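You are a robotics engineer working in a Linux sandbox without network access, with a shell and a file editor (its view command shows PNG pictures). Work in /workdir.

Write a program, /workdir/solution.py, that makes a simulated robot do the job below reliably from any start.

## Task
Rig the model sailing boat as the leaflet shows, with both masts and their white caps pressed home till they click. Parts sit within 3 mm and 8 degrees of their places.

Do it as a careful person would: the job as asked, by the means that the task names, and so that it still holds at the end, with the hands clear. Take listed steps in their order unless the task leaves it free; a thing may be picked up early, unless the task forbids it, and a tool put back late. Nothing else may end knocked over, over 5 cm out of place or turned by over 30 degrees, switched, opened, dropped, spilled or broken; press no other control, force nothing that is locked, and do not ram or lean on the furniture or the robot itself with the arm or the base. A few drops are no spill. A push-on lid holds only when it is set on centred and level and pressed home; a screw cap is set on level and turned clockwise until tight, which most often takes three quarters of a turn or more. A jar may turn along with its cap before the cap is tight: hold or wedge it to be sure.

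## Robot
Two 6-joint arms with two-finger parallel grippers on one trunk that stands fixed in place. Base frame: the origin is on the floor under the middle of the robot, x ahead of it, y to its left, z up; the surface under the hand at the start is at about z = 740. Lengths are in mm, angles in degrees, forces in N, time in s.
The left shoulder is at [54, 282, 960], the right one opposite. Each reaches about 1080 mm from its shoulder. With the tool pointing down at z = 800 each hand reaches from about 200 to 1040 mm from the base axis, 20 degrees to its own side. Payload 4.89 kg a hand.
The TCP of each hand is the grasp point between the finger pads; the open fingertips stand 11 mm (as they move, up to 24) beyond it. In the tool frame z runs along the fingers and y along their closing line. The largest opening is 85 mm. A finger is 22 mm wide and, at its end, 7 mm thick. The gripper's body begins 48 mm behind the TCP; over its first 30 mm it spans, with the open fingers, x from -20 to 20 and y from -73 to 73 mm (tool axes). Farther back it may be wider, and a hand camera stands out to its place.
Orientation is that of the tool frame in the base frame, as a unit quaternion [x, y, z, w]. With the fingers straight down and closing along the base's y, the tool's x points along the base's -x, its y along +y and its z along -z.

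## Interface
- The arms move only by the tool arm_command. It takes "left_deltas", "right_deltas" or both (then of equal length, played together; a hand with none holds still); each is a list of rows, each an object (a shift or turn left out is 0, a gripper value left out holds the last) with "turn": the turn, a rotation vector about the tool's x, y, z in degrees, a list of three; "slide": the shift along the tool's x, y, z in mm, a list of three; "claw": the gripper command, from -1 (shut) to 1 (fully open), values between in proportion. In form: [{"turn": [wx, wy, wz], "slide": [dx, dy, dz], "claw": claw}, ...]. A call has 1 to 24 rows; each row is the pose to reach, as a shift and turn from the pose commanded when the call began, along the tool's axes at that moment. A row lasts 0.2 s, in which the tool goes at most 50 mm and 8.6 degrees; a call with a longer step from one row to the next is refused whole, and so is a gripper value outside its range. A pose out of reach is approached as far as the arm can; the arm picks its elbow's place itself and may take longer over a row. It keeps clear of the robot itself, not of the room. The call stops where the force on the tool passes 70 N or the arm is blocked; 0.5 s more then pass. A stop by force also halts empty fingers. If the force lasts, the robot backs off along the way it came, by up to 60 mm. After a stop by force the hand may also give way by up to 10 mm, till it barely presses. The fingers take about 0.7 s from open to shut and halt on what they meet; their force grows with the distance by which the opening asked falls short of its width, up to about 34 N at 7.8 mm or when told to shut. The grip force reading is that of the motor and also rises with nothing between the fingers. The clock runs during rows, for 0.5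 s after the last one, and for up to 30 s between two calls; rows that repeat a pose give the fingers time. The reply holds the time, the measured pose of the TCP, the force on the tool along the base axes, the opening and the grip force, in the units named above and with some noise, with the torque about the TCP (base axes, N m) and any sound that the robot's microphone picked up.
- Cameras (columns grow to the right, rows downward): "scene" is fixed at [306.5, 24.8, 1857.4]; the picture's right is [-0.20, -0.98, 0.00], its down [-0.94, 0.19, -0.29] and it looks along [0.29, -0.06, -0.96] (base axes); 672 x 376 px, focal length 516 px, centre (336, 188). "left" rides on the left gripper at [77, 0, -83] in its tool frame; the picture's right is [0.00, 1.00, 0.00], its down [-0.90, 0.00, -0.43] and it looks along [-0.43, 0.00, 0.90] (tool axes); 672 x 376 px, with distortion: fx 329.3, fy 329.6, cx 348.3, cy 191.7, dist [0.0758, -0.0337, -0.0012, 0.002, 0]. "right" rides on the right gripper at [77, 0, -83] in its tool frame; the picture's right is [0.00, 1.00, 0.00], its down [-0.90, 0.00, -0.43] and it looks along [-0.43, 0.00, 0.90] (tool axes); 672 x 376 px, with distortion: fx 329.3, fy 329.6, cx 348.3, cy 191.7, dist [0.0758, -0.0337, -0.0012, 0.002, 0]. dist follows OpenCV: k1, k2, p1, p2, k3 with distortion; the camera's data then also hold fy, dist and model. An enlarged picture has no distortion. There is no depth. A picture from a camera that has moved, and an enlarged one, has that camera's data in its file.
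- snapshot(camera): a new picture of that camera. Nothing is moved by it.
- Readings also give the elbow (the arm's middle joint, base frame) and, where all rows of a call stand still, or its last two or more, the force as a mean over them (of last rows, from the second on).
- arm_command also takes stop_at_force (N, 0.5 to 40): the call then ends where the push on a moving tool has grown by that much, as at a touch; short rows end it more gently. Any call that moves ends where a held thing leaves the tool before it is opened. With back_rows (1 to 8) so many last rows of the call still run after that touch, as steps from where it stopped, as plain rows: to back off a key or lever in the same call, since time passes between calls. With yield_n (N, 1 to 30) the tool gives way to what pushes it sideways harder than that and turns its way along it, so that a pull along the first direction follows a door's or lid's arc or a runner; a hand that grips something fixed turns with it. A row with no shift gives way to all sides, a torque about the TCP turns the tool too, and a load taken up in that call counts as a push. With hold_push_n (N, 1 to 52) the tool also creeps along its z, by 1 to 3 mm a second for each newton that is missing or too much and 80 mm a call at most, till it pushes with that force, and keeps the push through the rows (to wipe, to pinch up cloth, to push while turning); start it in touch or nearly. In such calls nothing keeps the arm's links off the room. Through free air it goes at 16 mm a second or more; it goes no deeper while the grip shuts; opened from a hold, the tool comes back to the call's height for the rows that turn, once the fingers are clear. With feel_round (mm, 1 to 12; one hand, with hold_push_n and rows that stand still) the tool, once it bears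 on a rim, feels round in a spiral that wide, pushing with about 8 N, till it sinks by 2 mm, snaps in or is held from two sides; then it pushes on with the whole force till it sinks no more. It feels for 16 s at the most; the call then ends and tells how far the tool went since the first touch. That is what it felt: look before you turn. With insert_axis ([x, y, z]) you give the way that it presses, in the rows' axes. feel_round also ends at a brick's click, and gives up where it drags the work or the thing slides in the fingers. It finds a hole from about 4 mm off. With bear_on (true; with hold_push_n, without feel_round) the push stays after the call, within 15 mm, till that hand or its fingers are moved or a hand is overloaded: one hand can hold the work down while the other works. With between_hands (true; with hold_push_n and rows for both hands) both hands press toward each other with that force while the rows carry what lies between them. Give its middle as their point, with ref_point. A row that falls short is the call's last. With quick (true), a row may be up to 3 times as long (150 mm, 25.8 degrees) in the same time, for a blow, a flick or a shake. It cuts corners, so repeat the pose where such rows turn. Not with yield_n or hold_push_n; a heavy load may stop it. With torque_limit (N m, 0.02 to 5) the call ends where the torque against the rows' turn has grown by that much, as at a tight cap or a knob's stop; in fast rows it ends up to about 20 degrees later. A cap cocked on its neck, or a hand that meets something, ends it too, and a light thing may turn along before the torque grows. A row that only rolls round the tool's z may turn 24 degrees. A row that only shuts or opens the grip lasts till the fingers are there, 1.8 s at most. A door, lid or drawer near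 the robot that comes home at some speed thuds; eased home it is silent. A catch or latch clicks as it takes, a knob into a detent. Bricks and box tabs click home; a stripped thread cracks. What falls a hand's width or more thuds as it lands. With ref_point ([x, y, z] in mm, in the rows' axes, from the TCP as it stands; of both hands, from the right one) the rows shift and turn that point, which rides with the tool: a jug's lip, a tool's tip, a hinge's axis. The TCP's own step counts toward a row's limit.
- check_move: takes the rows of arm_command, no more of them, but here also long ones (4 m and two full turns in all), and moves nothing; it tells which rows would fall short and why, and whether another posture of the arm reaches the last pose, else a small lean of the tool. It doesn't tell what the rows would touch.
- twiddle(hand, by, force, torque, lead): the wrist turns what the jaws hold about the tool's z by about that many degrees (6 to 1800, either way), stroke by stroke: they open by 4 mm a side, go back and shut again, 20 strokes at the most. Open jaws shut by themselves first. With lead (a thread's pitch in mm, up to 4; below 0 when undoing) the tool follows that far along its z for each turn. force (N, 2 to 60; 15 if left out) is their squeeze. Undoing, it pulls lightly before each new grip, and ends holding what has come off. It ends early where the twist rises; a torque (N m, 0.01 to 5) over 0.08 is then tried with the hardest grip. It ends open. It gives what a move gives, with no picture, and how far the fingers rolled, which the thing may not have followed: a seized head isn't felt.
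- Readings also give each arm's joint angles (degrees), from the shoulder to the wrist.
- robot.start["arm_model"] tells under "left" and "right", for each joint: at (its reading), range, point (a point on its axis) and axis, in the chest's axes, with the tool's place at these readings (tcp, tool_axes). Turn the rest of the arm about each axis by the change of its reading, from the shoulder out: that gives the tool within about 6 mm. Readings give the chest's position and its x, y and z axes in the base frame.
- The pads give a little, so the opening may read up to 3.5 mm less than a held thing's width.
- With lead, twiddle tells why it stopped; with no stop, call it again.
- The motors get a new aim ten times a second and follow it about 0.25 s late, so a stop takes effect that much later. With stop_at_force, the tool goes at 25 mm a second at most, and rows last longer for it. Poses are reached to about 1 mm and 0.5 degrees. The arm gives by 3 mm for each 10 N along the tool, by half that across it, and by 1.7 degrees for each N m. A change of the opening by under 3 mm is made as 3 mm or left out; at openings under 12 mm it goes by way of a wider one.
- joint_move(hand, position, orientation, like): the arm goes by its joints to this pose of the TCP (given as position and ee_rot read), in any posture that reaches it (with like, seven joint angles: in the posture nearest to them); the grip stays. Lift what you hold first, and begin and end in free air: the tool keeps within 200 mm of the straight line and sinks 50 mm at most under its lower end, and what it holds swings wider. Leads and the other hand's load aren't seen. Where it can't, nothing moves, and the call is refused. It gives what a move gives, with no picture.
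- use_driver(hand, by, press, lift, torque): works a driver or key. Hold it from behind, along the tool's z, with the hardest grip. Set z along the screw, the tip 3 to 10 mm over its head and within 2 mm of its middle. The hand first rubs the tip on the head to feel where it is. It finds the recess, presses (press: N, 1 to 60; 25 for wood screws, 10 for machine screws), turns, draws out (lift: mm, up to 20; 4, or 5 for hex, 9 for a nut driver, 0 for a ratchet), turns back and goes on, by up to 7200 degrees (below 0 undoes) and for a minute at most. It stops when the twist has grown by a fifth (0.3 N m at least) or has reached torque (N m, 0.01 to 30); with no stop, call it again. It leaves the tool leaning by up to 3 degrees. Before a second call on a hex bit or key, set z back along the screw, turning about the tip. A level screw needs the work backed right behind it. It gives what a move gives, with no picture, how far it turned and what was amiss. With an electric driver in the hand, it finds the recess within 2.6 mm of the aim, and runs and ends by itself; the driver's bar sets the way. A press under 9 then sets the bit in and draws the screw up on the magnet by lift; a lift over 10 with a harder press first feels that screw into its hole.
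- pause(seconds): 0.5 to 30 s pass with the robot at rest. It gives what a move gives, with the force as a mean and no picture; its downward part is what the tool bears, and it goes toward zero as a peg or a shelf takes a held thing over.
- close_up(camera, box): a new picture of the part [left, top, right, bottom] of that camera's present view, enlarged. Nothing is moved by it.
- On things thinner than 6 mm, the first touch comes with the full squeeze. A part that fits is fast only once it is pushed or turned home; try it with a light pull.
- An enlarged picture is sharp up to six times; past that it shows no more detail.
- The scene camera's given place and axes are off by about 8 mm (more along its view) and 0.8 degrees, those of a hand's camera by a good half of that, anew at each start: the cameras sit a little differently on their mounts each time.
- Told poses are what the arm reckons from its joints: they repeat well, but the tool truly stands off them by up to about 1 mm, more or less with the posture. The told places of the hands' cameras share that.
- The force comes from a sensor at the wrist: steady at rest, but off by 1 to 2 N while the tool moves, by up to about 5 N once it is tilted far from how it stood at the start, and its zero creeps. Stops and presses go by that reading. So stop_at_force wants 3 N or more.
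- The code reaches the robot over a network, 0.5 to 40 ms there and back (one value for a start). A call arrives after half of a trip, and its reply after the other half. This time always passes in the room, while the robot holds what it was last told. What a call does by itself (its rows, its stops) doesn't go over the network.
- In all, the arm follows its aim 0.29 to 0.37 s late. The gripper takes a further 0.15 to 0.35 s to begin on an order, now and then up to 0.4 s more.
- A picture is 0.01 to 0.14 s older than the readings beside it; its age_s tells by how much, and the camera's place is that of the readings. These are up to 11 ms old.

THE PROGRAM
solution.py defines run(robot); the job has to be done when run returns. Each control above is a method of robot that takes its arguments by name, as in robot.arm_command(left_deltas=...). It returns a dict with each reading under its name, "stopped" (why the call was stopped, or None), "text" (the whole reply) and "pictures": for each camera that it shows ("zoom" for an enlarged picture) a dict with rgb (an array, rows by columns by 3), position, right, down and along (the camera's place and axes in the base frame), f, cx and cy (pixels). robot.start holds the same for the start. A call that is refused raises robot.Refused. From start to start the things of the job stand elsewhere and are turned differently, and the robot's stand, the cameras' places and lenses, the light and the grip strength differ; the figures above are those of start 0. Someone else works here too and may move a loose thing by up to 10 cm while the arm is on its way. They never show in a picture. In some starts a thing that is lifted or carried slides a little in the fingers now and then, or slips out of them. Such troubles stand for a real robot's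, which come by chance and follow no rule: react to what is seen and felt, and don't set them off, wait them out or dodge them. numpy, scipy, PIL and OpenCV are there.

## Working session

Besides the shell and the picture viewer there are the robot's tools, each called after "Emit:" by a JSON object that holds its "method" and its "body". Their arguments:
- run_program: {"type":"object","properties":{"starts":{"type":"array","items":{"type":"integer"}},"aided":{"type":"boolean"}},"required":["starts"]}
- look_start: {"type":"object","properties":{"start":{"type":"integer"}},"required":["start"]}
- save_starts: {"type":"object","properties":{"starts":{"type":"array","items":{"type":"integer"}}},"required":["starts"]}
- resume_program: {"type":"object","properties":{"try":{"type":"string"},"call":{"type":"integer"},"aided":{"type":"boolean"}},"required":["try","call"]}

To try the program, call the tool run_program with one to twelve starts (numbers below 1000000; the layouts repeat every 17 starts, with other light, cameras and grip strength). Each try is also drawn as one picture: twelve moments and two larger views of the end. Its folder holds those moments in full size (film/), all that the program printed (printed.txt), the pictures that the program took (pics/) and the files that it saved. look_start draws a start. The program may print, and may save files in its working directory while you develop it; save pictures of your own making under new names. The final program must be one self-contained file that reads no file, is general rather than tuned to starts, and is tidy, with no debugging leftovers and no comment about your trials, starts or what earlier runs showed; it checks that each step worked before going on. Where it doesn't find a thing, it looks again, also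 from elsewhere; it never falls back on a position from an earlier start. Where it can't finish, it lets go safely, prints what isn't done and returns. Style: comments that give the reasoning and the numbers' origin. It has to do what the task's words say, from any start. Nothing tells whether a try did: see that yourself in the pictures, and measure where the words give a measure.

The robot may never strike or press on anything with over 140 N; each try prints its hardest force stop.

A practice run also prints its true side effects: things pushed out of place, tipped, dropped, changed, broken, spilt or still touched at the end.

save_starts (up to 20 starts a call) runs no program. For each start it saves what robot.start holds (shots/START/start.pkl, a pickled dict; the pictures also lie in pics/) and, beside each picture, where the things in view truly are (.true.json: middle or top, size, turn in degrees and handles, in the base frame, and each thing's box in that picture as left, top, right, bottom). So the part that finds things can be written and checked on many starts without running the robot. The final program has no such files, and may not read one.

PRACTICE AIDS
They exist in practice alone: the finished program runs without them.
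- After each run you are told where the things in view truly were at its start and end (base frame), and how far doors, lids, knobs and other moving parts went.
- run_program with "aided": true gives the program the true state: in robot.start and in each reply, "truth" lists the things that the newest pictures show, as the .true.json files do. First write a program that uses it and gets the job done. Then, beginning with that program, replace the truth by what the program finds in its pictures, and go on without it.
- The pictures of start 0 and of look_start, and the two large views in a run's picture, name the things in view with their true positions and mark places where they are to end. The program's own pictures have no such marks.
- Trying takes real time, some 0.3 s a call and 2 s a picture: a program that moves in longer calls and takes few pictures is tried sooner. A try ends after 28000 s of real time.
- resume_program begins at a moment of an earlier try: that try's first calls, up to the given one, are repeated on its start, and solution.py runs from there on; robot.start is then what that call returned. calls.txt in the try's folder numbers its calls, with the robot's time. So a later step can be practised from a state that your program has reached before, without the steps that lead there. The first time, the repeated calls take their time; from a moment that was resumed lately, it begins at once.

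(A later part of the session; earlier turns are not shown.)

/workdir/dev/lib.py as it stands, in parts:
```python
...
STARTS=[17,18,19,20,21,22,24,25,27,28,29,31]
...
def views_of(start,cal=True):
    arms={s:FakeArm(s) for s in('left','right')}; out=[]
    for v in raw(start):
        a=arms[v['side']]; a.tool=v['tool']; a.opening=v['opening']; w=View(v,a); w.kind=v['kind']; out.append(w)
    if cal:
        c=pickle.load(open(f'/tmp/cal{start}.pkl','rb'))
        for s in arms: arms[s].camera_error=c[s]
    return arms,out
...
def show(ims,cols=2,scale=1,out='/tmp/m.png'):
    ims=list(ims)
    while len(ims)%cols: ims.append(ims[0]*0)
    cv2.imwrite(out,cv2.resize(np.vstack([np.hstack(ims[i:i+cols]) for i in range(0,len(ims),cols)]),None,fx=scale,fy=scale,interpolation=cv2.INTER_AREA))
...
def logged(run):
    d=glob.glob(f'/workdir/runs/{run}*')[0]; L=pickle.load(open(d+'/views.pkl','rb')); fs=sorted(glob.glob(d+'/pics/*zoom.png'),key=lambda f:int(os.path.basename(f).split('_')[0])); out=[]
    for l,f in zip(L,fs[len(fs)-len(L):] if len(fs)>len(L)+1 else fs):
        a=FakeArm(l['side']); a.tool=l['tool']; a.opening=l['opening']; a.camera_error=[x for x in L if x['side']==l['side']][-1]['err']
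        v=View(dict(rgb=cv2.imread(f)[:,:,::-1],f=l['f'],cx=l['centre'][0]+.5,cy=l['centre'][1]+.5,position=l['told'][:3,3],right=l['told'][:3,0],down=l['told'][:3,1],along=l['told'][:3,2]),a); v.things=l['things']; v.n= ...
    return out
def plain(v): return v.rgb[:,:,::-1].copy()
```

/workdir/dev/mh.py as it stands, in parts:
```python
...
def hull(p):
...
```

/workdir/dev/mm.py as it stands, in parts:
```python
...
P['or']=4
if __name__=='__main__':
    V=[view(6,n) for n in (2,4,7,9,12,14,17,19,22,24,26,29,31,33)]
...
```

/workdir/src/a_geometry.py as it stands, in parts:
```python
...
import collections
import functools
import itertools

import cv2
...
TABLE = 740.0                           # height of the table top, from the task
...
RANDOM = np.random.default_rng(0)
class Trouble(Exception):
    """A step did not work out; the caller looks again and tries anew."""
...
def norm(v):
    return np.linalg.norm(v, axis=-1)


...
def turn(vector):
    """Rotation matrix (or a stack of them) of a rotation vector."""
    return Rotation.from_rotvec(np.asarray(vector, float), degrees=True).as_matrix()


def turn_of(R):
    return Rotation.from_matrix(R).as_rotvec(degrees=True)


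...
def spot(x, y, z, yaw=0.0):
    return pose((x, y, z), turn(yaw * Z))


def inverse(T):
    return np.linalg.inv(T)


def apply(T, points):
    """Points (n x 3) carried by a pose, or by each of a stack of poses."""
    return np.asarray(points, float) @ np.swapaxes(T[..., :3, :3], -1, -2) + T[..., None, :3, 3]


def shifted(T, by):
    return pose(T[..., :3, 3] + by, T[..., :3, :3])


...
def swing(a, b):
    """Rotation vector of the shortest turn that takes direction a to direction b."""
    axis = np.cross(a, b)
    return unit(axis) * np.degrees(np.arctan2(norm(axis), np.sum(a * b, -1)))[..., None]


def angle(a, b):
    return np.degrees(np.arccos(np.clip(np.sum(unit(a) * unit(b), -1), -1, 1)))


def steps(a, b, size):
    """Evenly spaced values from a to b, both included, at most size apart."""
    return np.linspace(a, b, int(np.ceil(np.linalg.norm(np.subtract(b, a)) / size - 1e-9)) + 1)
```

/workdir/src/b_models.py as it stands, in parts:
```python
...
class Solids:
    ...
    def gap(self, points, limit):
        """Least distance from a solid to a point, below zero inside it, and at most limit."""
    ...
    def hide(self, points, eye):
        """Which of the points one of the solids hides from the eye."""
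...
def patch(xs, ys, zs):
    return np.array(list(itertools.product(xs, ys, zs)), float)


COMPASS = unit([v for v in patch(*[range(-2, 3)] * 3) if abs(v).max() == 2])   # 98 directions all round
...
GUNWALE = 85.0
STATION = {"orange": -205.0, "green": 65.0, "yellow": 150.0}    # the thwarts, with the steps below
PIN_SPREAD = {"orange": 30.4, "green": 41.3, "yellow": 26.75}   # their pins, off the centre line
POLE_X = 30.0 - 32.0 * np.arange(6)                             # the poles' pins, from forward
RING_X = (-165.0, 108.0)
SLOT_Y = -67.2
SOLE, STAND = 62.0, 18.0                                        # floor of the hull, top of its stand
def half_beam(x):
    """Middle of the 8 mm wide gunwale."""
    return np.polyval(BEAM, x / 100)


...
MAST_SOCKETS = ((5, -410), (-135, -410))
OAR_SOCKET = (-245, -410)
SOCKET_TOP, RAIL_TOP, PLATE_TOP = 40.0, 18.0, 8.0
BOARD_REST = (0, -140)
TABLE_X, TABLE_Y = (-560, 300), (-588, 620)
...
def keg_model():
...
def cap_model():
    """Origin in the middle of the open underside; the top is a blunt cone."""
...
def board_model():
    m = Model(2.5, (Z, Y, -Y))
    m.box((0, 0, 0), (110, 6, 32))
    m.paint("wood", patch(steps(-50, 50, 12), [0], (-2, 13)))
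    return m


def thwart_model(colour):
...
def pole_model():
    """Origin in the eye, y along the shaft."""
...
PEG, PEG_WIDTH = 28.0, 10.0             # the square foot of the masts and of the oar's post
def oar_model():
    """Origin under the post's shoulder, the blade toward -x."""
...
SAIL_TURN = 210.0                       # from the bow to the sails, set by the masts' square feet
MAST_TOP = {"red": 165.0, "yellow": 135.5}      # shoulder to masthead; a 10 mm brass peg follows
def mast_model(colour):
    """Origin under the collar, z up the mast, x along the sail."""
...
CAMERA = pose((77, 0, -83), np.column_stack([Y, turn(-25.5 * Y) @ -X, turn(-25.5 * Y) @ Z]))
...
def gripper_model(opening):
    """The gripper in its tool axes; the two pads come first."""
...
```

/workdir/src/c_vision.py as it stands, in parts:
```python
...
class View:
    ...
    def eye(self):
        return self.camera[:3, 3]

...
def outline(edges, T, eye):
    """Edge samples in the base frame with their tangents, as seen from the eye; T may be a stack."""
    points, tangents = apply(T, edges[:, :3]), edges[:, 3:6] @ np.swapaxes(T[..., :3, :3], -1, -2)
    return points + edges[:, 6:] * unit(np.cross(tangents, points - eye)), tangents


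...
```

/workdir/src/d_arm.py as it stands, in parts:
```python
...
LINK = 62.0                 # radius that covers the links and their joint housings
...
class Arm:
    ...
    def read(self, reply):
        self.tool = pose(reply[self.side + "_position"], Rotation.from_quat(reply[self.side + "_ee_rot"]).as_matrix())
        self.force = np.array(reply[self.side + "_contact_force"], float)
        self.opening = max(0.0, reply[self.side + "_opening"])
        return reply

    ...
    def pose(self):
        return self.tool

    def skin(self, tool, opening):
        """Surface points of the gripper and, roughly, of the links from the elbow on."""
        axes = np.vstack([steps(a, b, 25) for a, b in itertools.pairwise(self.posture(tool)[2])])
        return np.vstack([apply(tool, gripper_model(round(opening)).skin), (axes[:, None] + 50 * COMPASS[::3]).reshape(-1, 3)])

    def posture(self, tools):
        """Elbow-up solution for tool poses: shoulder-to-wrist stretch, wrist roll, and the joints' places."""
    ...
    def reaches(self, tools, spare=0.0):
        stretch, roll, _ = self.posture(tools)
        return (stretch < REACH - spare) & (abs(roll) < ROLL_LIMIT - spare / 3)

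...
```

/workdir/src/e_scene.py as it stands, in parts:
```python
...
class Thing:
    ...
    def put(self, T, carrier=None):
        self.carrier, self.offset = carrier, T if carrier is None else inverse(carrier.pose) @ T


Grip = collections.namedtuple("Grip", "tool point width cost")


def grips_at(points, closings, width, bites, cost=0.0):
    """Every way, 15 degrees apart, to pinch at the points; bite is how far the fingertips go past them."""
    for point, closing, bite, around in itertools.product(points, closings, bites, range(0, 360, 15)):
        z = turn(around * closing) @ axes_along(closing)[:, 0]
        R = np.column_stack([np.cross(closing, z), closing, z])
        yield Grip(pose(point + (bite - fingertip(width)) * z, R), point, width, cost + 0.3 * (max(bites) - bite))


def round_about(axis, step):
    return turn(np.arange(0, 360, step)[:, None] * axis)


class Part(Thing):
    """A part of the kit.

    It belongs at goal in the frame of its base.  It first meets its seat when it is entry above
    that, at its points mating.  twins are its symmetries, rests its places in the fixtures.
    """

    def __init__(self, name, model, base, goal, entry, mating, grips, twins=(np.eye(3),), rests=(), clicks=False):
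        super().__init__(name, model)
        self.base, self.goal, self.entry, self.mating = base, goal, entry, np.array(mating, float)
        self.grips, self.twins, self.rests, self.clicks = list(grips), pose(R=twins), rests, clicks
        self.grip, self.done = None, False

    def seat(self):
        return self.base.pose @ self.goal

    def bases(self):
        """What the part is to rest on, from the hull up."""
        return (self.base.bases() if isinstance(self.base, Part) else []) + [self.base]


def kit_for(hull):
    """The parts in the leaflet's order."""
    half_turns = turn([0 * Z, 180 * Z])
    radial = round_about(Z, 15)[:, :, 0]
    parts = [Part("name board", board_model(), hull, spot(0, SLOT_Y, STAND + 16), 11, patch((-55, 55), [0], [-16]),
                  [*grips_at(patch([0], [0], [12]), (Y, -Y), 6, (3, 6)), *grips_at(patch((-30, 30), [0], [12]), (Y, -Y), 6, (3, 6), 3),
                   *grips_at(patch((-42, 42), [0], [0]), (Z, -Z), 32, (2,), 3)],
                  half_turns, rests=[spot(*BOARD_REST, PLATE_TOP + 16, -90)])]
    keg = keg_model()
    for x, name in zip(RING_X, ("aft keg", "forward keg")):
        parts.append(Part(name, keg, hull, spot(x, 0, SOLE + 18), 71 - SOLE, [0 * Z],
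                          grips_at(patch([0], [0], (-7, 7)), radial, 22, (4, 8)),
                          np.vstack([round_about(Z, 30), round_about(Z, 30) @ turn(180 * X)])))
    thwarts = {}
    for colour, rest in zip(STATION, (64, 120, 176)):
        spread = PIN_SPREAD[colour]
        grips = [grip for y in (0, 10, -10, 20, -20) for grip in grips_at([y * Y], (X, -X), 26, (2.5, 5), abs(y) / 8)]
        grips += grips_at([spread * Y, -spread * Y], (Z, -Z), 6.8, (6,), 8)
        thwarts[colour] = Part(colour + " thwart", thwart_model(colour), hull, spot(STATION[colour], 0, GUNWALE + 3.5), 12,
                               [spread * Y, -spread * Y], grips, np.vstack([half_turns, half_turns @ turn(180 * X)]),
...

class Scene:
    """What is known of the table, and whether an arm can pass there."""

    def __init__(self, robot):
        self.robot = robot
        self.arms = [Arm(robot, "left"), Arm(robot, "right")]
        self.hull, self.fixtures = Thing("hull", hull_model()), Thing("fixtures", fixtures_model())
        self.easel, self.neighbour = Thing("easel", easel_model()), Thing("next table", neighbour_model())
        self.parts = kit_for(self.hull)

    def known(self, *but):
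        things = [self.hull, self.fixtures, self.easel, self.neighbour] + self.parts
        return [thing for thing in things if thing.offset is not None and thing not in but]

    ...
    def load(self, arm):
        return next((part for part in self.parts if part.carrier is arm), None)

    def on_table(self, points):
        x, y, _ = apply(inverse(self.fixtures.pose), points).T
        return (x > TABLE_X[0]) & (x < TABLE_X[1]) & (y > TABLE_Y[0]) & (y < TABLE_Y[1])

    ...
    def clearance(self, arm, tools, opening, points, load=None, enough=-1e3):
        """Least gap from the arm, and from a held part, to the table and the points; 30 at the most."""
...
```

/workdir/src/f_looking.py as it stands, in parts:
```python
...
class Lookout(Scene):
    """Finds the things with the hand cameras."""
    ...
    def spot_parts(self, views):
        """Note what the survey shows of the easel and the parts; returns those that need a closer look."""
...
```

View /workdir/start0/pics/000_scene.png

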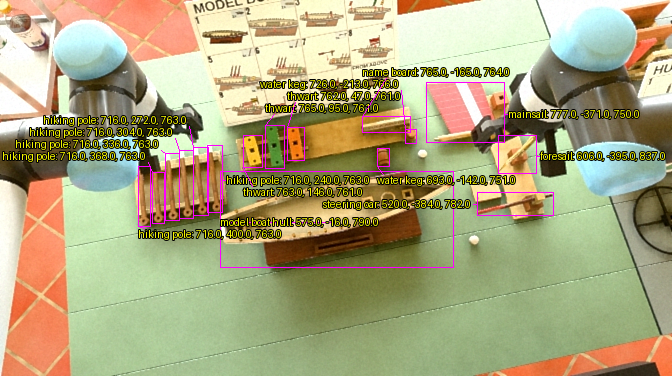

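```bash
cd /workdir && sed -n '/== stock/,$p' runs/015_start17/log.txt | cut -c1-190 | head -90; cat dev/t5.py; ls /tmp/cal*.pkl /tmp/*.pkl | sort -u | tr '\n' ' '
```

```text
== stock call 74 t=158
   #79 {'stop_at_force': 4} [514.0, -27.1, 822.3] F[-0.3, 0.2, 1.0] o5.9 
   #80 {'stop_at_force': 4} [514.1, -27.3, 820.4] F[-0.6, 0.1, 0.6] o5.9 stopped in row 4 (right hand): the force on the tool changed
tip in hull [[ 13.95 -66.91  56.38]] 5.9
   #84 {'stop_at_force': 4} [506.3, -27.7, 821.7] F[-0.4, -0.3, 0.5] o6.5 
   #85 {'stop_at_force': 4} [507.6, -27.7, 815.3] F[-0.5, 0.5, 1.4] o5.9 stopped in row 9 (right hand): the force on the tool changed
tip in hull [[ 14.4  -70.19  51.53]] 5.9
 plan aft keg cost 38.7 4.9s right pt [ 0.  0. -7.] z [-0.22  0.84  0.5 ] y [0.97 0.26 0.  ] w22 tilt 31/60
  cand aft keg v40-40  [0.84] [ 693.2 -141.9  751.8] yaw 86.2 tilt 88.5 0.1s
   #91 {'stop_at_force': 8} [709.9, -142.1, 767.6] F[0.4, 0.2, 0.9] o32.0 
 picked #92 o22.0
  line v41 #96 sup [0.71 0.58] miss [ 0.21  1.93 30.3  -1.45  1.14  0.26] hand [ 0.22  0.31 -0.14  0.17  1.94 -0.46]
  line v42 #98 sup [0.65 0.78] miss [-1.08  0.37 12.53 -0.35  0.3  -0.23] hand [ 0.13  0.12  0.06  0.19  2.12 -0.49]
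  line v43 #100 sup [0.69 0.8 ] miss [-0.04 -1.   11.65  0.15 -0.29 -0.39] hand [ 0.    0.01  0.08  0.13  2.04 -0.37]
  line v44 #102 sup [0.66 0.7 ] miss [ 0.02  0.36 12.66 -0.23  0.36  0.27] hand [-0.21 -0.05  0.22  0.26  2.43 -0.62]
   #103 {'stop_at_force': 6} [567.8, 162.8, 837.8] F[-2.6, 2.6, 1.7] o22.0 stopped in row 13 (right hand): the force on the tool change
  end [ 0.09  0.6   1.05 -0.34 -0.15  0.25]
== aft keg call 105 t=235
 plan forward keg cost 0.0 0.7s right pt [0. 0. 7.] z [ 0.  0. -1.] y [ 0.26 -0.97  0.  ] w22 tilt 0/0
  cand forward keg v45-45  [0.89 0.89] [ 726.4 -213.3  766.1] yaw 139.9 tilt 0.3 0.1s
   #109 {'stop_at_force': 8} [726.5, -213.3, 789.2] F[-0.2, 0.1, 0.8] o32.0 
 picked #110 o22.0
  line v46 #113 sup [0.91 0.91] miss [-1.21  0.44 30.8   0.07  0.21  0.24] hand [-0.33  0.07  0.07 -0.01 -0.    0.38]
  line v47 #115 sup [0.91 0.88] miss [-0.34  0.07 11.33  0.05  0.31  0.08] hand [-0.2  -0.05  0.1  -0.1   0.1   0.39]
   #116 {'stop_at_force': 6} [580.8, -123.7, 844.2] F[0.1, 0.3, 1.0] o22.0 stopped in row 13 (right hand): the force on the tool change
  end [ 0.51  0.43  1.03 -0.02 -0.26  0.08]
== forward keg call 118 t=261
 plan orange thwart cost 33.6 2.3s right pt [ -0. -20.  -0.] z [ 0.  0. -1.] y [-1. -0. -0.] w26 tilt 0/0
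  cand orange thwart v48-48  [0.9] [761.9  47.  762.7] yaw -90.9 tilt 0.6 0.1s
   #122 {'stop_at_force': 8} [742.2, 47.7, 784.0] F[0.2, -0.1, 0.6] o36.0 
 picked #123 o25.9
  line v49 #126 sup [0.85 0.78] miss [-0.35  1.51 35.18 -0.26  0.25 -0.62] hand [-0.32 -0.09  0.74 -0.23  0.41  0.44]
  line v50 #128 sup [0.84 0.83] miss [-0.07  0.42 14.51  0.38 -0.06 -0.19] hand [-0.44 -0.09  0.87 -0.15  0.22  0.6 ]
  line v51 #130 sup [0.85 0.83] miss [-0.57 -0.4  15.58 -0.19 -0.25  0.34] hand [-0.26  0.35  0.99 -0.31  0.24  0.38]
  line v52 #132 sup [0.85 0.83] miss [ 0.81  0.45 14.42  0.02  0.19 -0.25] hand [-0.33  0.    1.02 -0.18  0.26  0.52]
   #133 {'stop_at_force': 6} [559.9, 190.2, 851.1] F[0.4, -0.1, 1.3] o25.9 stopped in row 15 (right hand): the force on the tool change
  end [-0.52 -0.38 -0.13 -0.09 -0.15  0.09]
== orange thwart call 135 t=291
 plan green thwart cost 19.7 1.6s left pt [0. 0. 0.] z [ 0.  0. -1.] y [1. 0. 0.] w26 tilt 6/0
  cand green thwart v53-53  [0.87] [765.4  96.1 764.3] yaw 89.9 tilt 3.2 0.1s
   #140 {'stop_at_force': 8} [766.5, 95.2, 783.4] F[0.4, -0.7, 0.6] o36.4 
 picked #141 o25.9
  line v54 #144 sup [0.61 0.84] miss [ 1.43 -1.58 32.69  0.22 -2.05 -1.28] hand [ 0.18  0.76 -0.08  2.19 -0.54  1.7 ]
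  line v55 #146 sup [0.66 0.87] miss [ 0.13  0.16 15.24  0.18 -1.63 -0.42] hand [ 0.27  0.77  0.2   3.52 -0.52  1.75]
  line v56 #148 sup [0.61 0.85] miss [-0.46 -0.08 14.85  0.01 -0.45  0.31] hand [ 0.39  0.9  -0.11  4.09 -0.47  1.62]
  line v57 #150 sup [0.7  0.85] miss [-0.9   0.46 14.78 -0.2   0.4   1.31] hand [ 0.14  1.36  0.62  3.79 -0.58  0.51]
   #151 {'stop_at_force': 6} [582.0, -81.1, 862.2] F[0.7, -0.8, 0.8] o25.9 stopped in row 6 (left hand): the force on the tool changed 
  end [-0.4   0.37 11.88 -0.22  0.4   0.85]
== green thwart call 153 t=324
 plan yellow thwart cost 27.4 2.4s left pt [ 0. 10.  0.] z [ 0.  0. -1.] y [1. 0. 0.] w26 tilt 3/0
  cand yellow thwart v58-58  [0.93 0.61] [764.1 147.1 762.8] yaw 95.1 tilt 1.0 0.1s
   #157 {'stop_at_force': 8} [753.8, 146.5, 784.0] F[0.5, -0.4, 0.5] o36.0 
 picked #158 o25.9
  line v59 #161 sup [0.87 0.73] miss [-0.96 -1.26 31.65  0.37  0.   -0.05] hand [-0.66  1.42  0.67 -0.09 -0.29  0.19]
  line v60 #163 sup [0.87 0.71] miss [-0.48  0.92 14.7  -0.04  0.3  -0.07] hand [-0.86  1.99  0.68 -0.13 -0.48  0.23]
  line v61 #165 sup [0.87 0.71] miss [ 0.25 -0.11 14.43  0.16  0.38 -0.09] hand [-0.8   1.46  1.32 -0.18 -0.7   0.27]
   #166 {'stop_at_force': 6} [570.3, -165.4, 851.3] F[0.4, -0.5, 1.2] o25.9 stopped in row 15 (left hand): the force on the tool changed
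  end [ 0.55 -0.17  0.2   0.04 -0.2  -0.08]
== yellow thwart call 168 t=354
 plan pole 1 cost 29.2 4.9s left pt [ 0. 40.  0.] z [ 0.26  0.   -0.97] y [-0.97  0.   -0.26] w10.7 tilt 16/15
  cand pole 1 v62-62  [0.76] [648.1 241.8 763.3] yaw -90.2 tilt 0.4 0.2s
   #172 {'stop_at_force': 8} [688.8, 246.6, 782.6] F[0.1, 0.0, -0.5] o20.3 
 picked #173 o12.1
  line v63 #176 sup [0.74 0.82] miss [-1.12  1.57 37.87  0.28 -0.81 -2.19] hand [-0.52  0.22 -0.34  0.59  0.03  2.02]
  line v64 #178 sup [0.69 0.8 ] miss [ 0.22  0.26 19.62 -1.04 -0.23 -0.32] hand [-0.57  0.21 -0.13  1.07  0.95  2.07]
  line v65 #180 sup [0.68 0.77] miss [-0.69 -0.25 18.52 -0.15 -0.24  0.18] hand [-0.67 -0.12  0.24  1.34  1.27  2.  ]
  line v66 #182 sup [0.7  0.79] miss [ 0.58  0.75 19.18  0.77  0.43  0.11] hand [-0.75 -0.15  0.05  1.17  0.34  2.3 ]
   #183 {'stop_at_force': 6} [576.0, -39.7, 857.2] F[0.3, -1.1, -0.1] o12.1 stopped in row 14 (left hand): the force on the tool changed
  end [ 0.82  0.17  6.55  0.72 -0.02 -0.36]
== pole 1 call 185 t=389
 plan pole 2 cost 2.7 0.2s left pt [ 0. 55.  0.] z [ 0.  0. -1.] y [-1.  0. -0.] w10.7 tilt 0/0
  cand pole 2 v67-67  [0.88] [648.5 275.2 763.8] yaw -90.4 tilt 0.5 0.1s
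   #189 {'stop_at_force': 8} [703.6, 275.0, 783.7] F[0.0, -0.8, 0.3] o20.3 
 picked #190 o11.2
  line v68 #193 sup [0.71 0.75] miss [-1.69  0.36 37.25  0.23  0.46 -1.91] hand [ 0.52  0.39  0.19 -0.83 -0.01  1.58]
  line v69 #195 sup [0.68 0.77] miss [-0.48  0.32 19.06 -0.8   0.8   0.01] hand [ 0.7   0.43  0.5  -1.24  0.41  1.61]
  line v70 #197 sup [0.7  0.76] miss [ 0.06 -0.25 19.09 -0.14  0.16  0.03] hand [ 0.41  0.62  0.83 -1.36  0.53  1.56]
   #198 {'stop_at_force': 6} [590.4, -12.3, 858.5] F[0.1, -1.4, 0.4] o10.8 stopped in row 13 (left hand): the force on the tool changed
  end [ 0.77 -0.02  6.54  0.33  0.05 -0.19]
== pole 2 call 200 t=416
 plan pole 3 cost 3.1 0.2s left pt [ 0. 55.  0.] z [ 0.  0. -1.] y [-1.  0. -0.] w10.7 tilt 0/0
  cand pole 3 v71-71  [0.88] [648.4 305.9 763.6] yaw -90.2 tilt 1.3 0.2s
   #204 {'stop_at_force': 8} [703.5, 305.6, 783.4] F[-0.2, -0.5, 0.7] o20.9 
 picked #205 o10.8
  line v72 #208 sup [0.74 0.75] miss [-1.55 -0.3  36.66  0.11  0.52 -0.61] hand [ 0.15  1.1  -0.47 -0.4   0.12  0.6 ]
  line v73 #210 sup [0.72 0.75] miss [-0.1   0.49 19.37 -0.05  0.   -0.1 ] hand [ 0.55  1.15 -0.16 -0.33  0.16  0.57]
  line v74 #212 sup [0.73 0.76] miss [-0.28 -0.47 18.25 -0.42  0.24 -0.06] hand [ 0.52  1.21 -0.09 -0.57  0.49  0.56]
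  line v75 #214 sup [0.73 0.74] miss [-0.2  -0.19 19.49  0.14  0.16 -0.27] hand [ 0.41  1.35 -0.16 -0.59  0.38  0.75]
   #215 {'stop_at_force': 6} [590.5, 19.6, 850.2] F[0.3, -0.8, 0.8] o10.8 stopped in row 19 (left hand): the force on the tool changed
  end [ 0.34  0.16 -0.5  -0.09 -0.42  0.3 ]
from lib import *
class R: start=pickle.load(open('/workdir/shots/0/start.pkl','rb'))
TN=lambda n:'sail' if n.endswith('sail') else 'pole' if 'pole' in n else n.split()[-1]
for s in ([int(a) for a in sys.argv[2:]] or STARTS)[int(sys.argv[1])::2]:
    arms,V=views_of(s); S=[v for v in V if v.kind=='survey']; c=pickle.load(open(f'/tmp/cal{s}.pkl','rb')); tr=truth(s); t=time.time()
    j=Lookout(R); j.hull.put(c['hull']); j.fixtures.put(c["kit"]); line=f'{s}: {norm(j.fixtures.pose[:3,3]-c["kit"][:3,3]):.0f} {time.time()-t:.0f}s'
    d=j.spot_parts(S); line+=f' easel {apply(inverse(j.fixtures.pose),[j.easel.pose[:3,3]])[0,:2].round()}'
    for p in j.parts:
        if p.pose is None: line+=f' {p.name}:NONE'; continue
        D=min([norm(p.middle-t_['centre']) for t_ in tr if TN(p.name) in t_['name']]+[999]); sup=refine(p.model,p.pose,S,j.solids(p),reach=(.4,)).support
        if 'cap' in p.name: line+=f' cap{p.middle.round().astype(int)}{angle(p.pose[:3,2],Z):.0f}:{sup:.2f}'
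        elif D>5 or sup<.7: line+=f' {p.name}:{sup:.2f}'+(f' D{D:.0f}' if D>5 else '')
    print(line,'%.0fs'%(time.time()-t),flush=True)
/tmp/cal17.pkl /tmp/cal18.pkl /tmp/cal19.pkl /tmp/cal20.pkl /tmp/cal21.pkl /tmp/cal22.pkl /tmp/cal24.pkl /tmp/cal25.pkl /tmp/cal27.pkl /tmp/cal28.pkl /tmp/cal29.pkl /tmp/cal31.pkl 
```

```bash
cd /workdir && python3 - <<'E'
import json,glob
for s in range(17):
    out={}
    for f in glob.glob(f'shots/{s}/pics/*.true.json'):
        for t in json.load(open(f))['things']: out[(t['name'],tuple(t['centre']))]=t
    r=[]
    for t in out.values():
        if t['name'] in('model boat hull','name board','mainsail','foresail','steering oar'):
            r.append(f"{t['name'][:4]} {[round(x) for x in t['centre']]}"+(f" {round(t.get('turn',t.get('yaw',0)))}" if t['name'][0:2]=='mo' else ''))
    print(s,' | '.join(sorted(r)))
print(list(out.values())[0])
E
```

```text
0 fore [606, -395, 837] | main [777, -371, 750] | mode [575, -16, 790] -90 | name [765, -165, 764] | stee [520, -384, 782]
1 fore [732, 414, 776] | main [595, 287, 746] | mode [908, -16, 790] 94 | name [685, 115, 764] | stee [930, 334, 782]
2 fore [656, -295, 837] | main [867, -256, 750] | mode [627, 67, 790] -88 | name [815, -65, 764] | stee [570, -284, 782]
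3 fore [794, 295, 837] | main [667, 273, 851] | mode [916, -92, 790] -80 | name [635, 65, 764] | stee [880, 284, 782]
4 fore [481, -139, 746] | main [888, -252, 746] | mode [527, 206, 790] -79 | name [815, -65, 764] | stee [570, -284, 782]
5 fore [656, -295, 837] | main [783, -273, 851] | mode [610, 68, 790] -86 | name [815, -65, 764] | stee [570, -284, 782]
6 fore [606, -395, 837] | main [734, -373, 851] | mode [531, 17, 790] -90 | name [765, -165, 764] | stee [520, -384, 782]
7 fore [679, -437, 761] | main [871, -524, 776] | mode [657, -71, 790] -93 | name [865, -215, 764] | stee [620, -434, 782]
8 fore [634, -463, 746] | main [851, -246, 749] | mode [575, 84, 790] -90 | name [765, -65, 764] | stee [520, -284, 782]
9 fore [656, -345, 837] | main [796, -321, 751] | mode [584, 36, 790] -85 | name [815, -115, 764] | stee [570, -334, 782]
10 fore [644, 445, 837] | main [496, 446, 773] | mode [675, 66, 790] 90 | name [485, 215, 764] | stee [730, 434, 782]
11 fore [1052, 379, 746] | main [667, 373, 851] | mode [856, -25, 790] 91 | name [635, 165, 764] | stee [880, 384, 782]
12 fore [839, -451, 757] | main [927, -320, 750] | mode [662, 24, 790] -92 | name [865, -115, 764] | stee [620, -334, 782]
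13 fore [764, -461, 746] | main [848, -320, 750] | mode [603, 43, 790] -91 | name [815, -115, 764] | stee [570, -334, 782]
14 fore [473, -472, 748] | main [860, -497, 747] | mode [568, -91, 790] -89 | name [765, -215, 764] | stee [520, -434, 782]
15 fore [606, -345, 837] | main [733, -323, 851] | mode [531, 72, 790] -89 | name [765, -115, 764] | stee [520, -334, 782]
16 fore [656, -345, 837] | main [887, -305, 748] | mode [608, 27, 790] -90 | name [815, -115, 764] | stee [570, -334, 782]
{'name': 'model boat hull', 'centre': [608.0, 27.0, 790.0], 'size': [484.0, 150.0, 101.0], 'yaw': -90.0, 'tilt': 0, 'foot_top_z': [740.0, 841.0], 'box': [-4, 105, 274, 241]}
```

```bash
cd /workdir/dev && export OMP_NUM_THREADS=1 && cat > t11.py <<'E'
from lib import *
class R: start=pickle.load(open('/workdir/shots/0/start.pkl','rb'))
for s in STARTS[int(sys.argv[1])::2]:
    arms,V=views_of(s); S=[v for v in V if v.kind=='survey']; c=pickle.load(open(f'/tmp/cal{s}.pkl','rb'))
    j=Lookout(R); j.hull.put(c['hull']); j.fixtures.put(c["kit"]); d=j.spot_parts(S)
    pickle.dump({t.name:t.pose for t in j.known()},open(f'/workdir/dev/scene{s%17}.pkl','wb'))
    print(s%17,[p.name for p in j.parts if p.pose is None],flush=True)
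E
(python3 t11.py 0 > /tmp/a0.txt 2>&1 &) ; (python3 t11.py 1 > /tmp/a1.txt 2>&1 &) ; python3 - <<'E'
from lib import *
V=logged('015'); show([plain(V[i]) for i in (67,70,57,44)],2,0.9)
E
```

```text
(no output)
```

View /tmp/m.png

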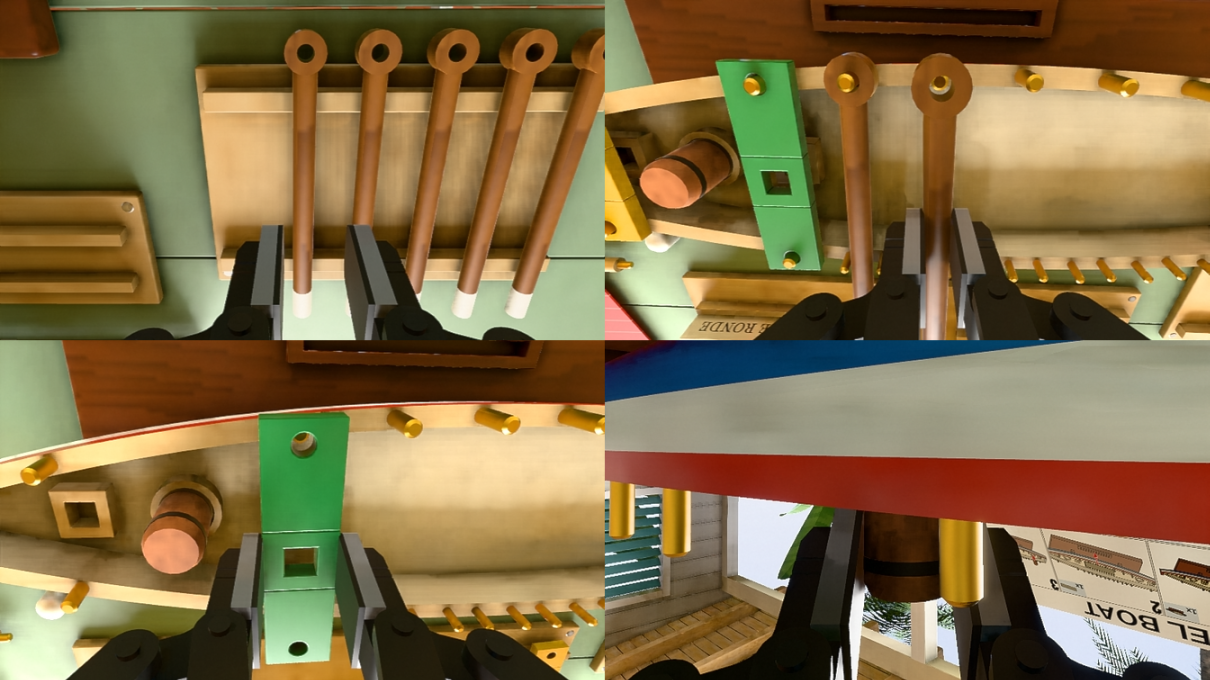

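```bash
cd /workdir && python3 - <<'E'
import re
p='src/e_scene.py'; s=open(p).read()
a=s.index('class Part(Thing):'); b=s.index('class Scene:')
s=s[:a]+'''class Part(Thing):
    """A part of the kit.

    It belongs at goal in the frame of its base, and first meets its seat entry above that, at its
    points mating.  twins are its symmetries and rests its places in the fixtures.  landings are the
    poses, from the goal, in which it may be let go, each with a cost.  A part with a crown needs a
    push on that point, with up to push newtons, to go home.
    """

    def __init__(self, name, model, base, goal, entry, mating, grips, twins=(np.eye(3),), rests=(),
                 landings=((np.eye(4), 0),), crown=None, push=0.0):
        super().__init__(name, model)
        self.base, self.goal, self.entry, self.mating = base, goal, entry, np.array(mating, float)
        self.grips, self.twins, self.rests, self.crown, self.push = list(grips), pose(R=twins), rests, crown, push
        ways = self.twins if len(twins) <= 4 else self.twins[::5]
        self.landings = np.array([T @ twin for T, _ in landings for twin in ways])
        self.landing_costs = np.repeat([cost for _, cost in landings], len(ways))
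        self.clicks = push == SNAP
        self.grip, self.clicked, self.done = None, False, False

    def seat(self):
        return self.base.pose @ self.goal

    def bases(self):
        """What the part is to rest on, from the hull up."""
        return (self.base.bases() if isinstance(self.base, Part) else []) + [self.base]

    def nearest_seat(self):
        """Of the poses in which it would look seated, the one that is turned least from its own."""
        seats = self.seat() @ self.twins
        return seats[norm(turn_of(seats[:, :3, :3] @ self.pose[:3, :3].T)).argmin()]

    def misfit(self):
        """How far its middle is from its place, and by how much it is turned."""
        seat = self.nearest_seat()
        return norm(self.middle - apply(seat, [self.model.middle])[0]), norm(turn_of(seat[:3, :3] @ self.pose[:3, :3].T))


def board_landing(lean, depth):
    """The gunwale's pins keep an upright hand too high, so the board starts into its slot leaning outward."""
    return pose((0, 0.5 * depth * np.tan(np.radians(lean)), 10.8 - 16 - depth), turn(lean * X)) @ pose(16 * Z)


def kit_for(hull):
    """The parts in the leaflet's order."""
    half_turns, spins = turn([0 * Z, 180 * Z]), round_about(Z, 6)
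    radial = round_about(Z, 15)[:, :, 0]
    grips = [*grips_at([12 * Z], (Y, -Y), 6, (-1, 1, 4)), *grips_at(patch((-18, 18, -44, 44), [0], [12]), (Y, -Y), 6, (-1, 1, 4), 2),
             *grips_at(patch((0, -42, 42), [0], [0]), (Z, -Z), 32, (2,), 3)]
    landings = [(board_landing(lean, depth), (4 - depth) ** 2 * 4 + lean / 5) for lean in (0, 4, 8, 12, 15) for depth in (4, 2.5, 1.5)]
    parts = [Part("name board", board_model(), hull, spot(0, SLOT_Y, STAND + 16), 5, patch((-55, 55), [0], [-16]), grips,
                  half_turns, [spot(*BOARD_REST, PLATE_TOP + 16, -90)], landings, 16 * Z, 8)]
    keg = keg_model()
    for x, name in zip(RING_X, ("aft keg", "forward keg")):
        parts.append(Part(name, keg, hull, spot(x, 0, SOLE + 18), 71 - SOLE, [0 * Z],
                          grips_at(patch([0], [0], (-7, 7)), radial, 22, (4, 8)), np.vstack([spins, spins @ turn(180 * X)])))
    thwarts = {}
    for colour, rest in zip(STATION, (64, 120, 176)):
        spread = PIN_SPREAD[colour]
        grips = [grip for y in (0, 10, -10, 20, -20) for grip in grips_at([y * Y], (X, -X), 26, (2.5, 5), abs(y) / 8)]
        grips += grips_at([spread * Y, -spread * Y], (Z, -Z), 6.8, (6,), 8)
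        thwarts[colour] = Part(colour + " thwart", thwart_model(colour), hull, spot(STATION[colour], 0, GUNWALE + 3.5), 12,
                               [spread * Y, -spread * Y], grips, np.vstack([half_turns, half_turns @ turn(180 * X)]),
                               [spot(0, rest, RAIL_TOP + 3.4, 90)])
    parts += thwarts.values()
    pole = pole_model()
    for i, x in enumerate(POLE_X):
        grips = [grip for y in (25, 40, 55, 70, 110) for closing in round_about(Y, 15)[:, :, 0]
                 for grip in grips_at([y * Y], [closing], 10.7, (4,), abs(y - 50) / 8 + 20 * abs(closing[0] * closing[2]))]
        parts.append(Part(f"pole {i + 1}", pole, hull, spot(x, -half_beam(x), GUNWALE + 5.5), 16, [0 * Y, 2 * half_beam(x) * Y],
                          grips, turn([0 * Y, 180 * Y]), [spot(-118, 265 + 32 * k, RAIL_TOP + 5.5, -90) for k in range(6)]))
    foot = [-PEG * Z]
    parts.append(Part("steering oar", oar_model(), thwarts["orange"], spot(0, 0, 3.5), PEG, foot,
                      [*grips_at([24 * Z], (Y, -Y), 15.7, (6, 10)), *grips_at([9 * Z], (Y, -Y), 15.7, (5,), 4),
                       *grips_at([(-50, 0, 10.7)], (Y, -Y), 8, (3,), 12)], rests=[spot(*OAR_SOCKET, SOCKET_TOP, -90)]))
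    masts = []
    for name, colour, thwart, socket in zip(("mainsail", "foresail"), MAST_TOP, ("green", "yellow"), MAST_SOCKETS):
        top = MAST_TOP[colour]
        grips = [*grips_at([(top - 13) * Z], radial, 12, (4.5, 10)), *grips_at([20 * Z], radial, 12, (4.5,), 4),
                 *grips_at(patch([0], [0], (45, 80)), (Y, -Y), 12, (4.5,), 2)]
        masts.append(Part(name, mast_model(colour), thwarts[thwart], spot(0, 0, 3.5, SAIL_TURN), PEG, foot, grips,
                          rests=[spot(*socket, SOCKET_TOP, SAIL_TURN - 90) @ pose(R=turn(2 * Y))], crown=(top + 10) * Z, push=SNAP))
    cap = cap_model()
    return parts + masts + [Part(mast.name + "'s cap", cap, mast, spot(0, 0, top), 10, [0 * Z],
                                 grips_at([8 * Z], radial, 18, (3, 5.5)), spins, crown=19 * Z, push=SNAP)
                            for mast, top in zip(masts, MAST_TOP.values())]


'''+s[b:]
s=s.replace('''Grip = collections.namedtuple("Grip", "tool point width cost")
''','''Grip = collections.namedtuple("Grip", "tool point width cost")
SNAP = 55.0         # push fits take up to 45 N; the robot stops by itself at 70
''')
open(p,'w').write(s)
E
cat > src/g_planning.py <<'E'


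# ---------------------------------------------------------------------------- planning
# Costs are in one made-up unit, in which leaning the hand by 14 degrees costs 1.

SLACK, LOOSE = 5.0, 3.5     # room at each pad when closing in on a part, and when letting it go
BACK = 70.0                 # how far off the hand waits before it closes in
BLIND = 0.15                # with less than this share of a joint in sight, the other hand has to look
REGRASP = 25.0              # cost of putting a part down, or handing it over, to grip it anew

Hold = collections.namedtuple("Hold", "arm grip landing")
Plan = collections.namedtuple("Plan", "cost first stage second")    # stage: where the part changes hands


def backed(tools, distance):
    return tools @ pose(-np.multiply.outer(distance, Z))


def raised(T, height):
    return shifted(T, np.multiply.outer(height, Z))


def strain(arm, tools, rise):
    """What a tool pose costs in lean and reach; infinite if it or the ways to it are out of reach."""
    stretch, roll, joints = arm.posture(tools)
    cost = (angle(tools[..., :3, 2], -Z) / 14) ** 2 + np.maximum(stretch - 740, 0) / 8 + np.maximum(abs(roll) - 120, 0) / 10
    ok = (arm.reaches(tools, 3) & arm.reaches(backed(tools, BACK)) & arm.reaches(raised(tools, rise))
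          & (joints[..., 2].min(-1) > TABLE + LINK + 5))
    return np.where(ok, cost, np.inf)


def cramp(gap):
    """What a tight clearance costs."""
    return np.inf if gap < 0.4 else 1.2 * max(5 - gap, 0) ** 2


def ranked(costs, extra, tries=20000):
    """Finite costs with their indices, least first, once extra(*index), which is slow to get, is added."""
    waiting = []
    for flat in np.argsort(costs, axis=None)[:tries]:
        index = np.unravel_index(flat, costs.shape)
        while waiting and waiting[0][0] <= costs[index] + 1:
            yield heapq.heappop(waiting)
        if np.isinf(costs[index]):
            break
        total = costs[index] + extra(*index)
        if np.isfinite(total):
            heapq.heappush(waiting, (total, index))
    yield from sorted(waiting)


def fits_hand(part, grip):
    """Can the open fingers slide onto the part, and does it touch only the pads once they are shut?"""
    skin = apply(inverse(grip.tool), part.model.skin)
    way_in = (skin + np.array([0, 12, 30])[:, None, None] * Z).reshape(-1, 3)
    return (gripper_model(round(grip.width)).solids[2:].gap(skin, 3) > 1
            and gripper_model(round(grip.width + 2 * SLACK)).solids.gap(way_in, 3) > 1)


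def hands_apart(giver, taker):
    """Least gap between two hands on one part, also while either of them comes or goes."""
    solids = gripper_model(round(giver.width + 2 * SLACK)).solids
    skin = gripper_model(round(taker.width + 2 * SLACK)).skin[::2]
    return min(solids.gap(apply(inverse(backed(giver.tool, a)) @ backed(taker.tool, b), skin), 15)
               for a, b in ((0, 0), (0, 30), (30, 0)))


class Planner(Lookout):
    """Chooses the arm and the grip for a part, and a change of grip where one will not do."""

    def room(self, arm, tool, opening, points, rise):
        """What the clearance costs at a tool pose and on the ways to it, along the fingers and from above."""
        tools = np.vstack([backed(tool, (0, 12, 35, BACK)), raised(tool, (rise / 3, rise))])
        points = points[norm(points - tool[:3, 3]) < 650]
        return cramp(self.clearance(arm, tools, opening, points, enough=0.4))

    def sight(self, part, T, tool, width, others):
        """How much of a held part at T, and of its base, the hand's own camera sees round their joint."""
        camera, joint = tool @ CAMERA, apply(T, part.mating)
        solids = gripper_model(round(width)).solids[:-2].at(tool) + part.model.solids.at(T) + others
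        shares = []
        for model, at in ((part.model, T), (part.base.model, part.base.pose)):
            points = outline(model.edges, at, camera[:3, 3])[0]
            points = points[norm(points[:, None] - joint).min(1) < 45]
            q = apply(inverse(camera), points)
            seen = (abs(q[:, :2]) < q[:, 2:] * (0.95, 0.52)).all(1)
            seen[seen] = ~solids.hide(points[seen], camera[:3, 3])
            shares.append(seen.mean())
        return min(shares)

    def stages(self, part, in_air, count=1500):
        """Random poses of a part in front of the robot: high in the air, or lying on the free table."""
        model = part.model
        if in_air:
            R = Rotation.random(count, RANDOM).as_matrix()
            return pose(RANDOM.uniform((480, -150, TABLE + 330), (700, 150, TABLE + 450), (count, 3)), R) @ pose(-model.middle)
        R = turn(RANDOM.uniform(0, 360, (count, 1)) * Z) @ turn(swing(RANDOM.choice(model.ups, count), Z))
        R = R @ RANDOM.choice(part.twins[:, :3, :3], count)
        heights = R[:, 2] @ model.skin.T
        places = RANDOM.uniform((330, -520, TABLE), (850, 520, TABLE), (count, 3)) - heights.min(1)[:, None] * Z
        stages = pose(places, R)
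        marks = apply(stages, model.marks)
        gaps = cKDTree(self.skin(part)).query(apply(stages, model.skin[::len(model.skin) // 40]))[0].min(1)
        steady = np.ptp(heights, axis=1) < 2 * np.ptp(model.skin, axis=0).min()
        return stages[steady & (gaps > 30) & self.on_table(marks.reshape(-1, 3), 60).reshape(count, -1).all(1)]

    def plan(self, part):
        """The cheapest way to get a part from where it lies to its seat."""
        grips, rise = np.array([grip.tool for grip in part.grips]), part.entry + 25
        points, solids, landings = self.skin(part), self.solids(part), part.seat() @ part.landings

        @functools.cache
        def grip_cost(g):
            return 0.0 if fits_hand(part, part.grips[g]) else np.inf

        def room(a, g, T, play):
            return grip_cost(g) or self.room(self.arms[a], T @ grips[g], part.grips[g].width + 2 * play, points, rise)

        @functools.cache
        def pick_cost(a, g):
            return room(a, g, part.pose, SLACK)

        @functools.cache
        def place_cost(a, g, t):
            cost, T = room(a, g, landings[t], LOOSE), raised(landings[t], part.entry + 8)
            if np.isfinite(cost):
                cost += 12 * max(2 - self.sight(part, T, T @ grips[g], part.grips[g].width, solids) / BLIND, 0)
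            return cost

        def hold(a, g, t=None):
            return Hold(self.arms[a], part.grips[g], None if t is None else part.landings[t])

        # Risks that go with a grip count half at the pick and half at the seat.
        risks = np.array([grip.cost + self.failures[part, id(grip)] * 10 for grip in part.grips]) / 2
        picks = np.array([strain(arm, part.pose @ grips, rise) for arm in self.arms]) + risks
        places = np.array([strain(arm, landings[None] @ grips[:, None], rise) for arm in self.arms]) + risks[:, None] + part.landing_costs
        direct = ranked(picks[..., None] + places, lambda a, g, t: pick_cost(a, g) + (np.isfinite(pick_cost(a, g)) and place_cost(a, g, t)))
        plans = [Plan(cost, hold(*index), None, None) for cost, index in itertools.islice(direct, 1)]
        if not plans or plans[0].cost > REGRASP + 10:
            gives, takes = variety(ranked(picks, pick_cost)), variety(ranked(places, place_cost))
            for in_air in (False, True) if gives and takes else ():
                stages = self.stages(part, in_air)
                give, take = (np.array([cost + strain(self.arms[a], stages @ grips[g], rise) * (0.25 if in_air else 1)
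                                        for cost, (a, g, *_) in options]) for options in (gives, takes))
                costs = give[:, None] + take[None] + REGRASP * (1.5 if in_air else 1)

                def stage_cost(i, j, s):
                    (a, g), (b, h, _) = gives[i][1], takes[j][1]
                    if not in_air:
                        return room(a, g, stages[s], SLACK) + room(b, h, stages[s], SLACK)
                    giver = self.arms[a].skin(stages[s] @ grips[g], part.grips[g].width, bare=True)
                    return cramp(self.clearance(self.arms[b], backed(stages[s] @ grips[h], (0, BACK)), 40, np.vstack([points, giver])) - 20)

                for (i, (_, (a, g))), (j, (_, (b, h, _))) in itertools.product(enumerate(gives), enumerate(takes)) if in_air else ():
                    costs[i, j] += np.inf if a == b else cramp(hands_apart(part.grips[g], part.grips[h]) / 2)
                plans += [Plan(cost, hold(*gives[i][1]), stages[s], hold(*takes[j][1]))
                          for cost, (i, j, s) in itertools.islice(ranked(costs, stage_cost, 1500), 1)]
        if not plans:
            raise Trouble(f"no way was found to grip the {part.name} and seat it")
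        return min(plans, key=lambda plan: plan.cost)


def variety(options, count=40):
    """The best of ranked (cost, (arm, grip, ...)) options, each arm and grip only once."""
    best = {}
    for cost, index in options:
        best.setdefault(index[:2], (cost, index))
        if len(best) == count:
            break
    return list(best.values())
E
mv src/g_handling.py dev/old_handling.txt
python3 - <<'E'
p='/workdir/src/a_geometry.py'; s=open(p).read(); s=s.replace('import functools\n','import functools\nimport heapq\n'); open(p,'w').write(s)
p='/workdir/src/e_scene.py'; s=open(p).read()
s=s.replace('''    def on_table(self, points):
        x, y, _ = apply(inverse(self.fixtures.pose), points).T
        return (x > TABLE_X[0]) & (x < TABLE_X[1]) & (y > TABLE_Y[0]) & (y < TABLE_Y[1])''','''    def on_table(self, points, margin=0.0):
        low, high = np.transpose([TABLE_X, TABLE_Y])
        q = apply(inverse(self.fixtures.pose), points)[:, :2]
        return ((q > low + margin) & (q < high - margin)).all(1)''')
s=s.replace('''        self.parts = kit_for(self.hull)
''','''        self.parts = kit_for(self.hull)
        self.failures = collections.Counter()       # by part and grip
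''')
open(p,'w').write(s)
p='/workdir/src/d_arm.py'; s=open(p).read()
s=s.replace('''    def skin(self, tool, opening):
        """Surface points of the gripper and, roughly, of the links from the elbow on."""
        axes = np.vstack([steps(a, b, 25) for a, b in itertools.pairwise(self.posture(tool)[2])])
        return np.vstack([apply(tool, gripper_model(round(opening)).skin), (axes[:, None] + 50 * COMPASS[::3]).reshape(-1, 3)])''','''    def skin(self, tool, opening, bare=False):
        """Surface points of the gripper (bare: without its fingers) and, roughly, of the links from the elbow on."""
        axes = np.vstack([steps(a, b, 25) for a, b in itertools.pairwise(self.posture(tool)[2])])
        hand = gripper_model(round(opening)).skin
        hand = hand[hand[:, 2] < -120] if bare else hand
        return np.vstack([apply(tool, hand), (axes[:, None] + 50 * COMPASS[::3]).reshape(-1, 3)])''')
open(p,'w').write(s)
E
cat /tmp/a0.txt /tmp/a1.txt
cat > dev/t12.py <<'E'
from lib import *
class R: start=pickle.load(open('/workdir/shots/0/start.pkl','rb'))
def scene(s):
    j=Planner(R); P=pickle.load(open(f'/workdir/dev/scene{s}.pkl','rb'))
    for t in [j.hull,j.fixtures,j.easel,j.neighbour]+j.parts:
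        if t.name in P: t.put(P[t.name])
    for a in j.arms: a.tool=a.home
    return j
def tl(T): return angle(T[:3,2],-Z)
def desc(p,pl):
    f=pl.first; s=f'{p.name[:4]}{p.name[-2:]} {pl.cost:.0f} {f.arm.side[0]}{tl(p.pose@f.grip.tool):.0f}'
    if pl.second:
        g=pl.second; s+=f'>{"AIR" if pl.stage[2,3]>900 else "TAB"}{tl(pl.stage@f.grip.tool):.0f},{tl(pl.stage@g.grip.tool):.0f}>{g.arm.side[0]}'; f=g
    s+=f'/{tl(p.seat()@f.landing@f.grip.tool):.0f}'
    if 'sail'==p.name[-4:]: s+=f' z{f.grip.point[2]:.0f}'
    if 'board' in p.name: s+=f' x{f.grip.point[0]:.0f} bite{apply(f.grip.tool,[23.8*Z])[0,2]:.0f} lean{angle(f.landing[:3,2],Z):.0f} h{f.landing[2,3]:.1f}'
    return s
if __name__=='__main__':
  for s in ([int(a) for a in sys.argv[2:]] or [x%17 for x in STARTS])[int(sys.argv[1])::2]:
    j=scene(s); out=[]
    for p in j.parts:
        t=time.time()
        if p.pose is not None:
            try: pl=j.plan(p); d=desc(p,pl); c=pl.cost
            except Trouble: d=p.name+' FAIL'; c=99
            if c>24 or p.crown is not None: out.append(d+(f' ({time.time()-t:.0f}s)' if time.time()-t>8 else ''))
        p.put(p.seat(),p.base)
    print(s,' | '.join(out),flush=True)
E
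pgrep -f t11.py
```

```text
0 []
2 []
4 []
7 []
10 []
12 ["foresail's cap"]
1 []
3 []
5 []
8 []
11 []
14 []
```

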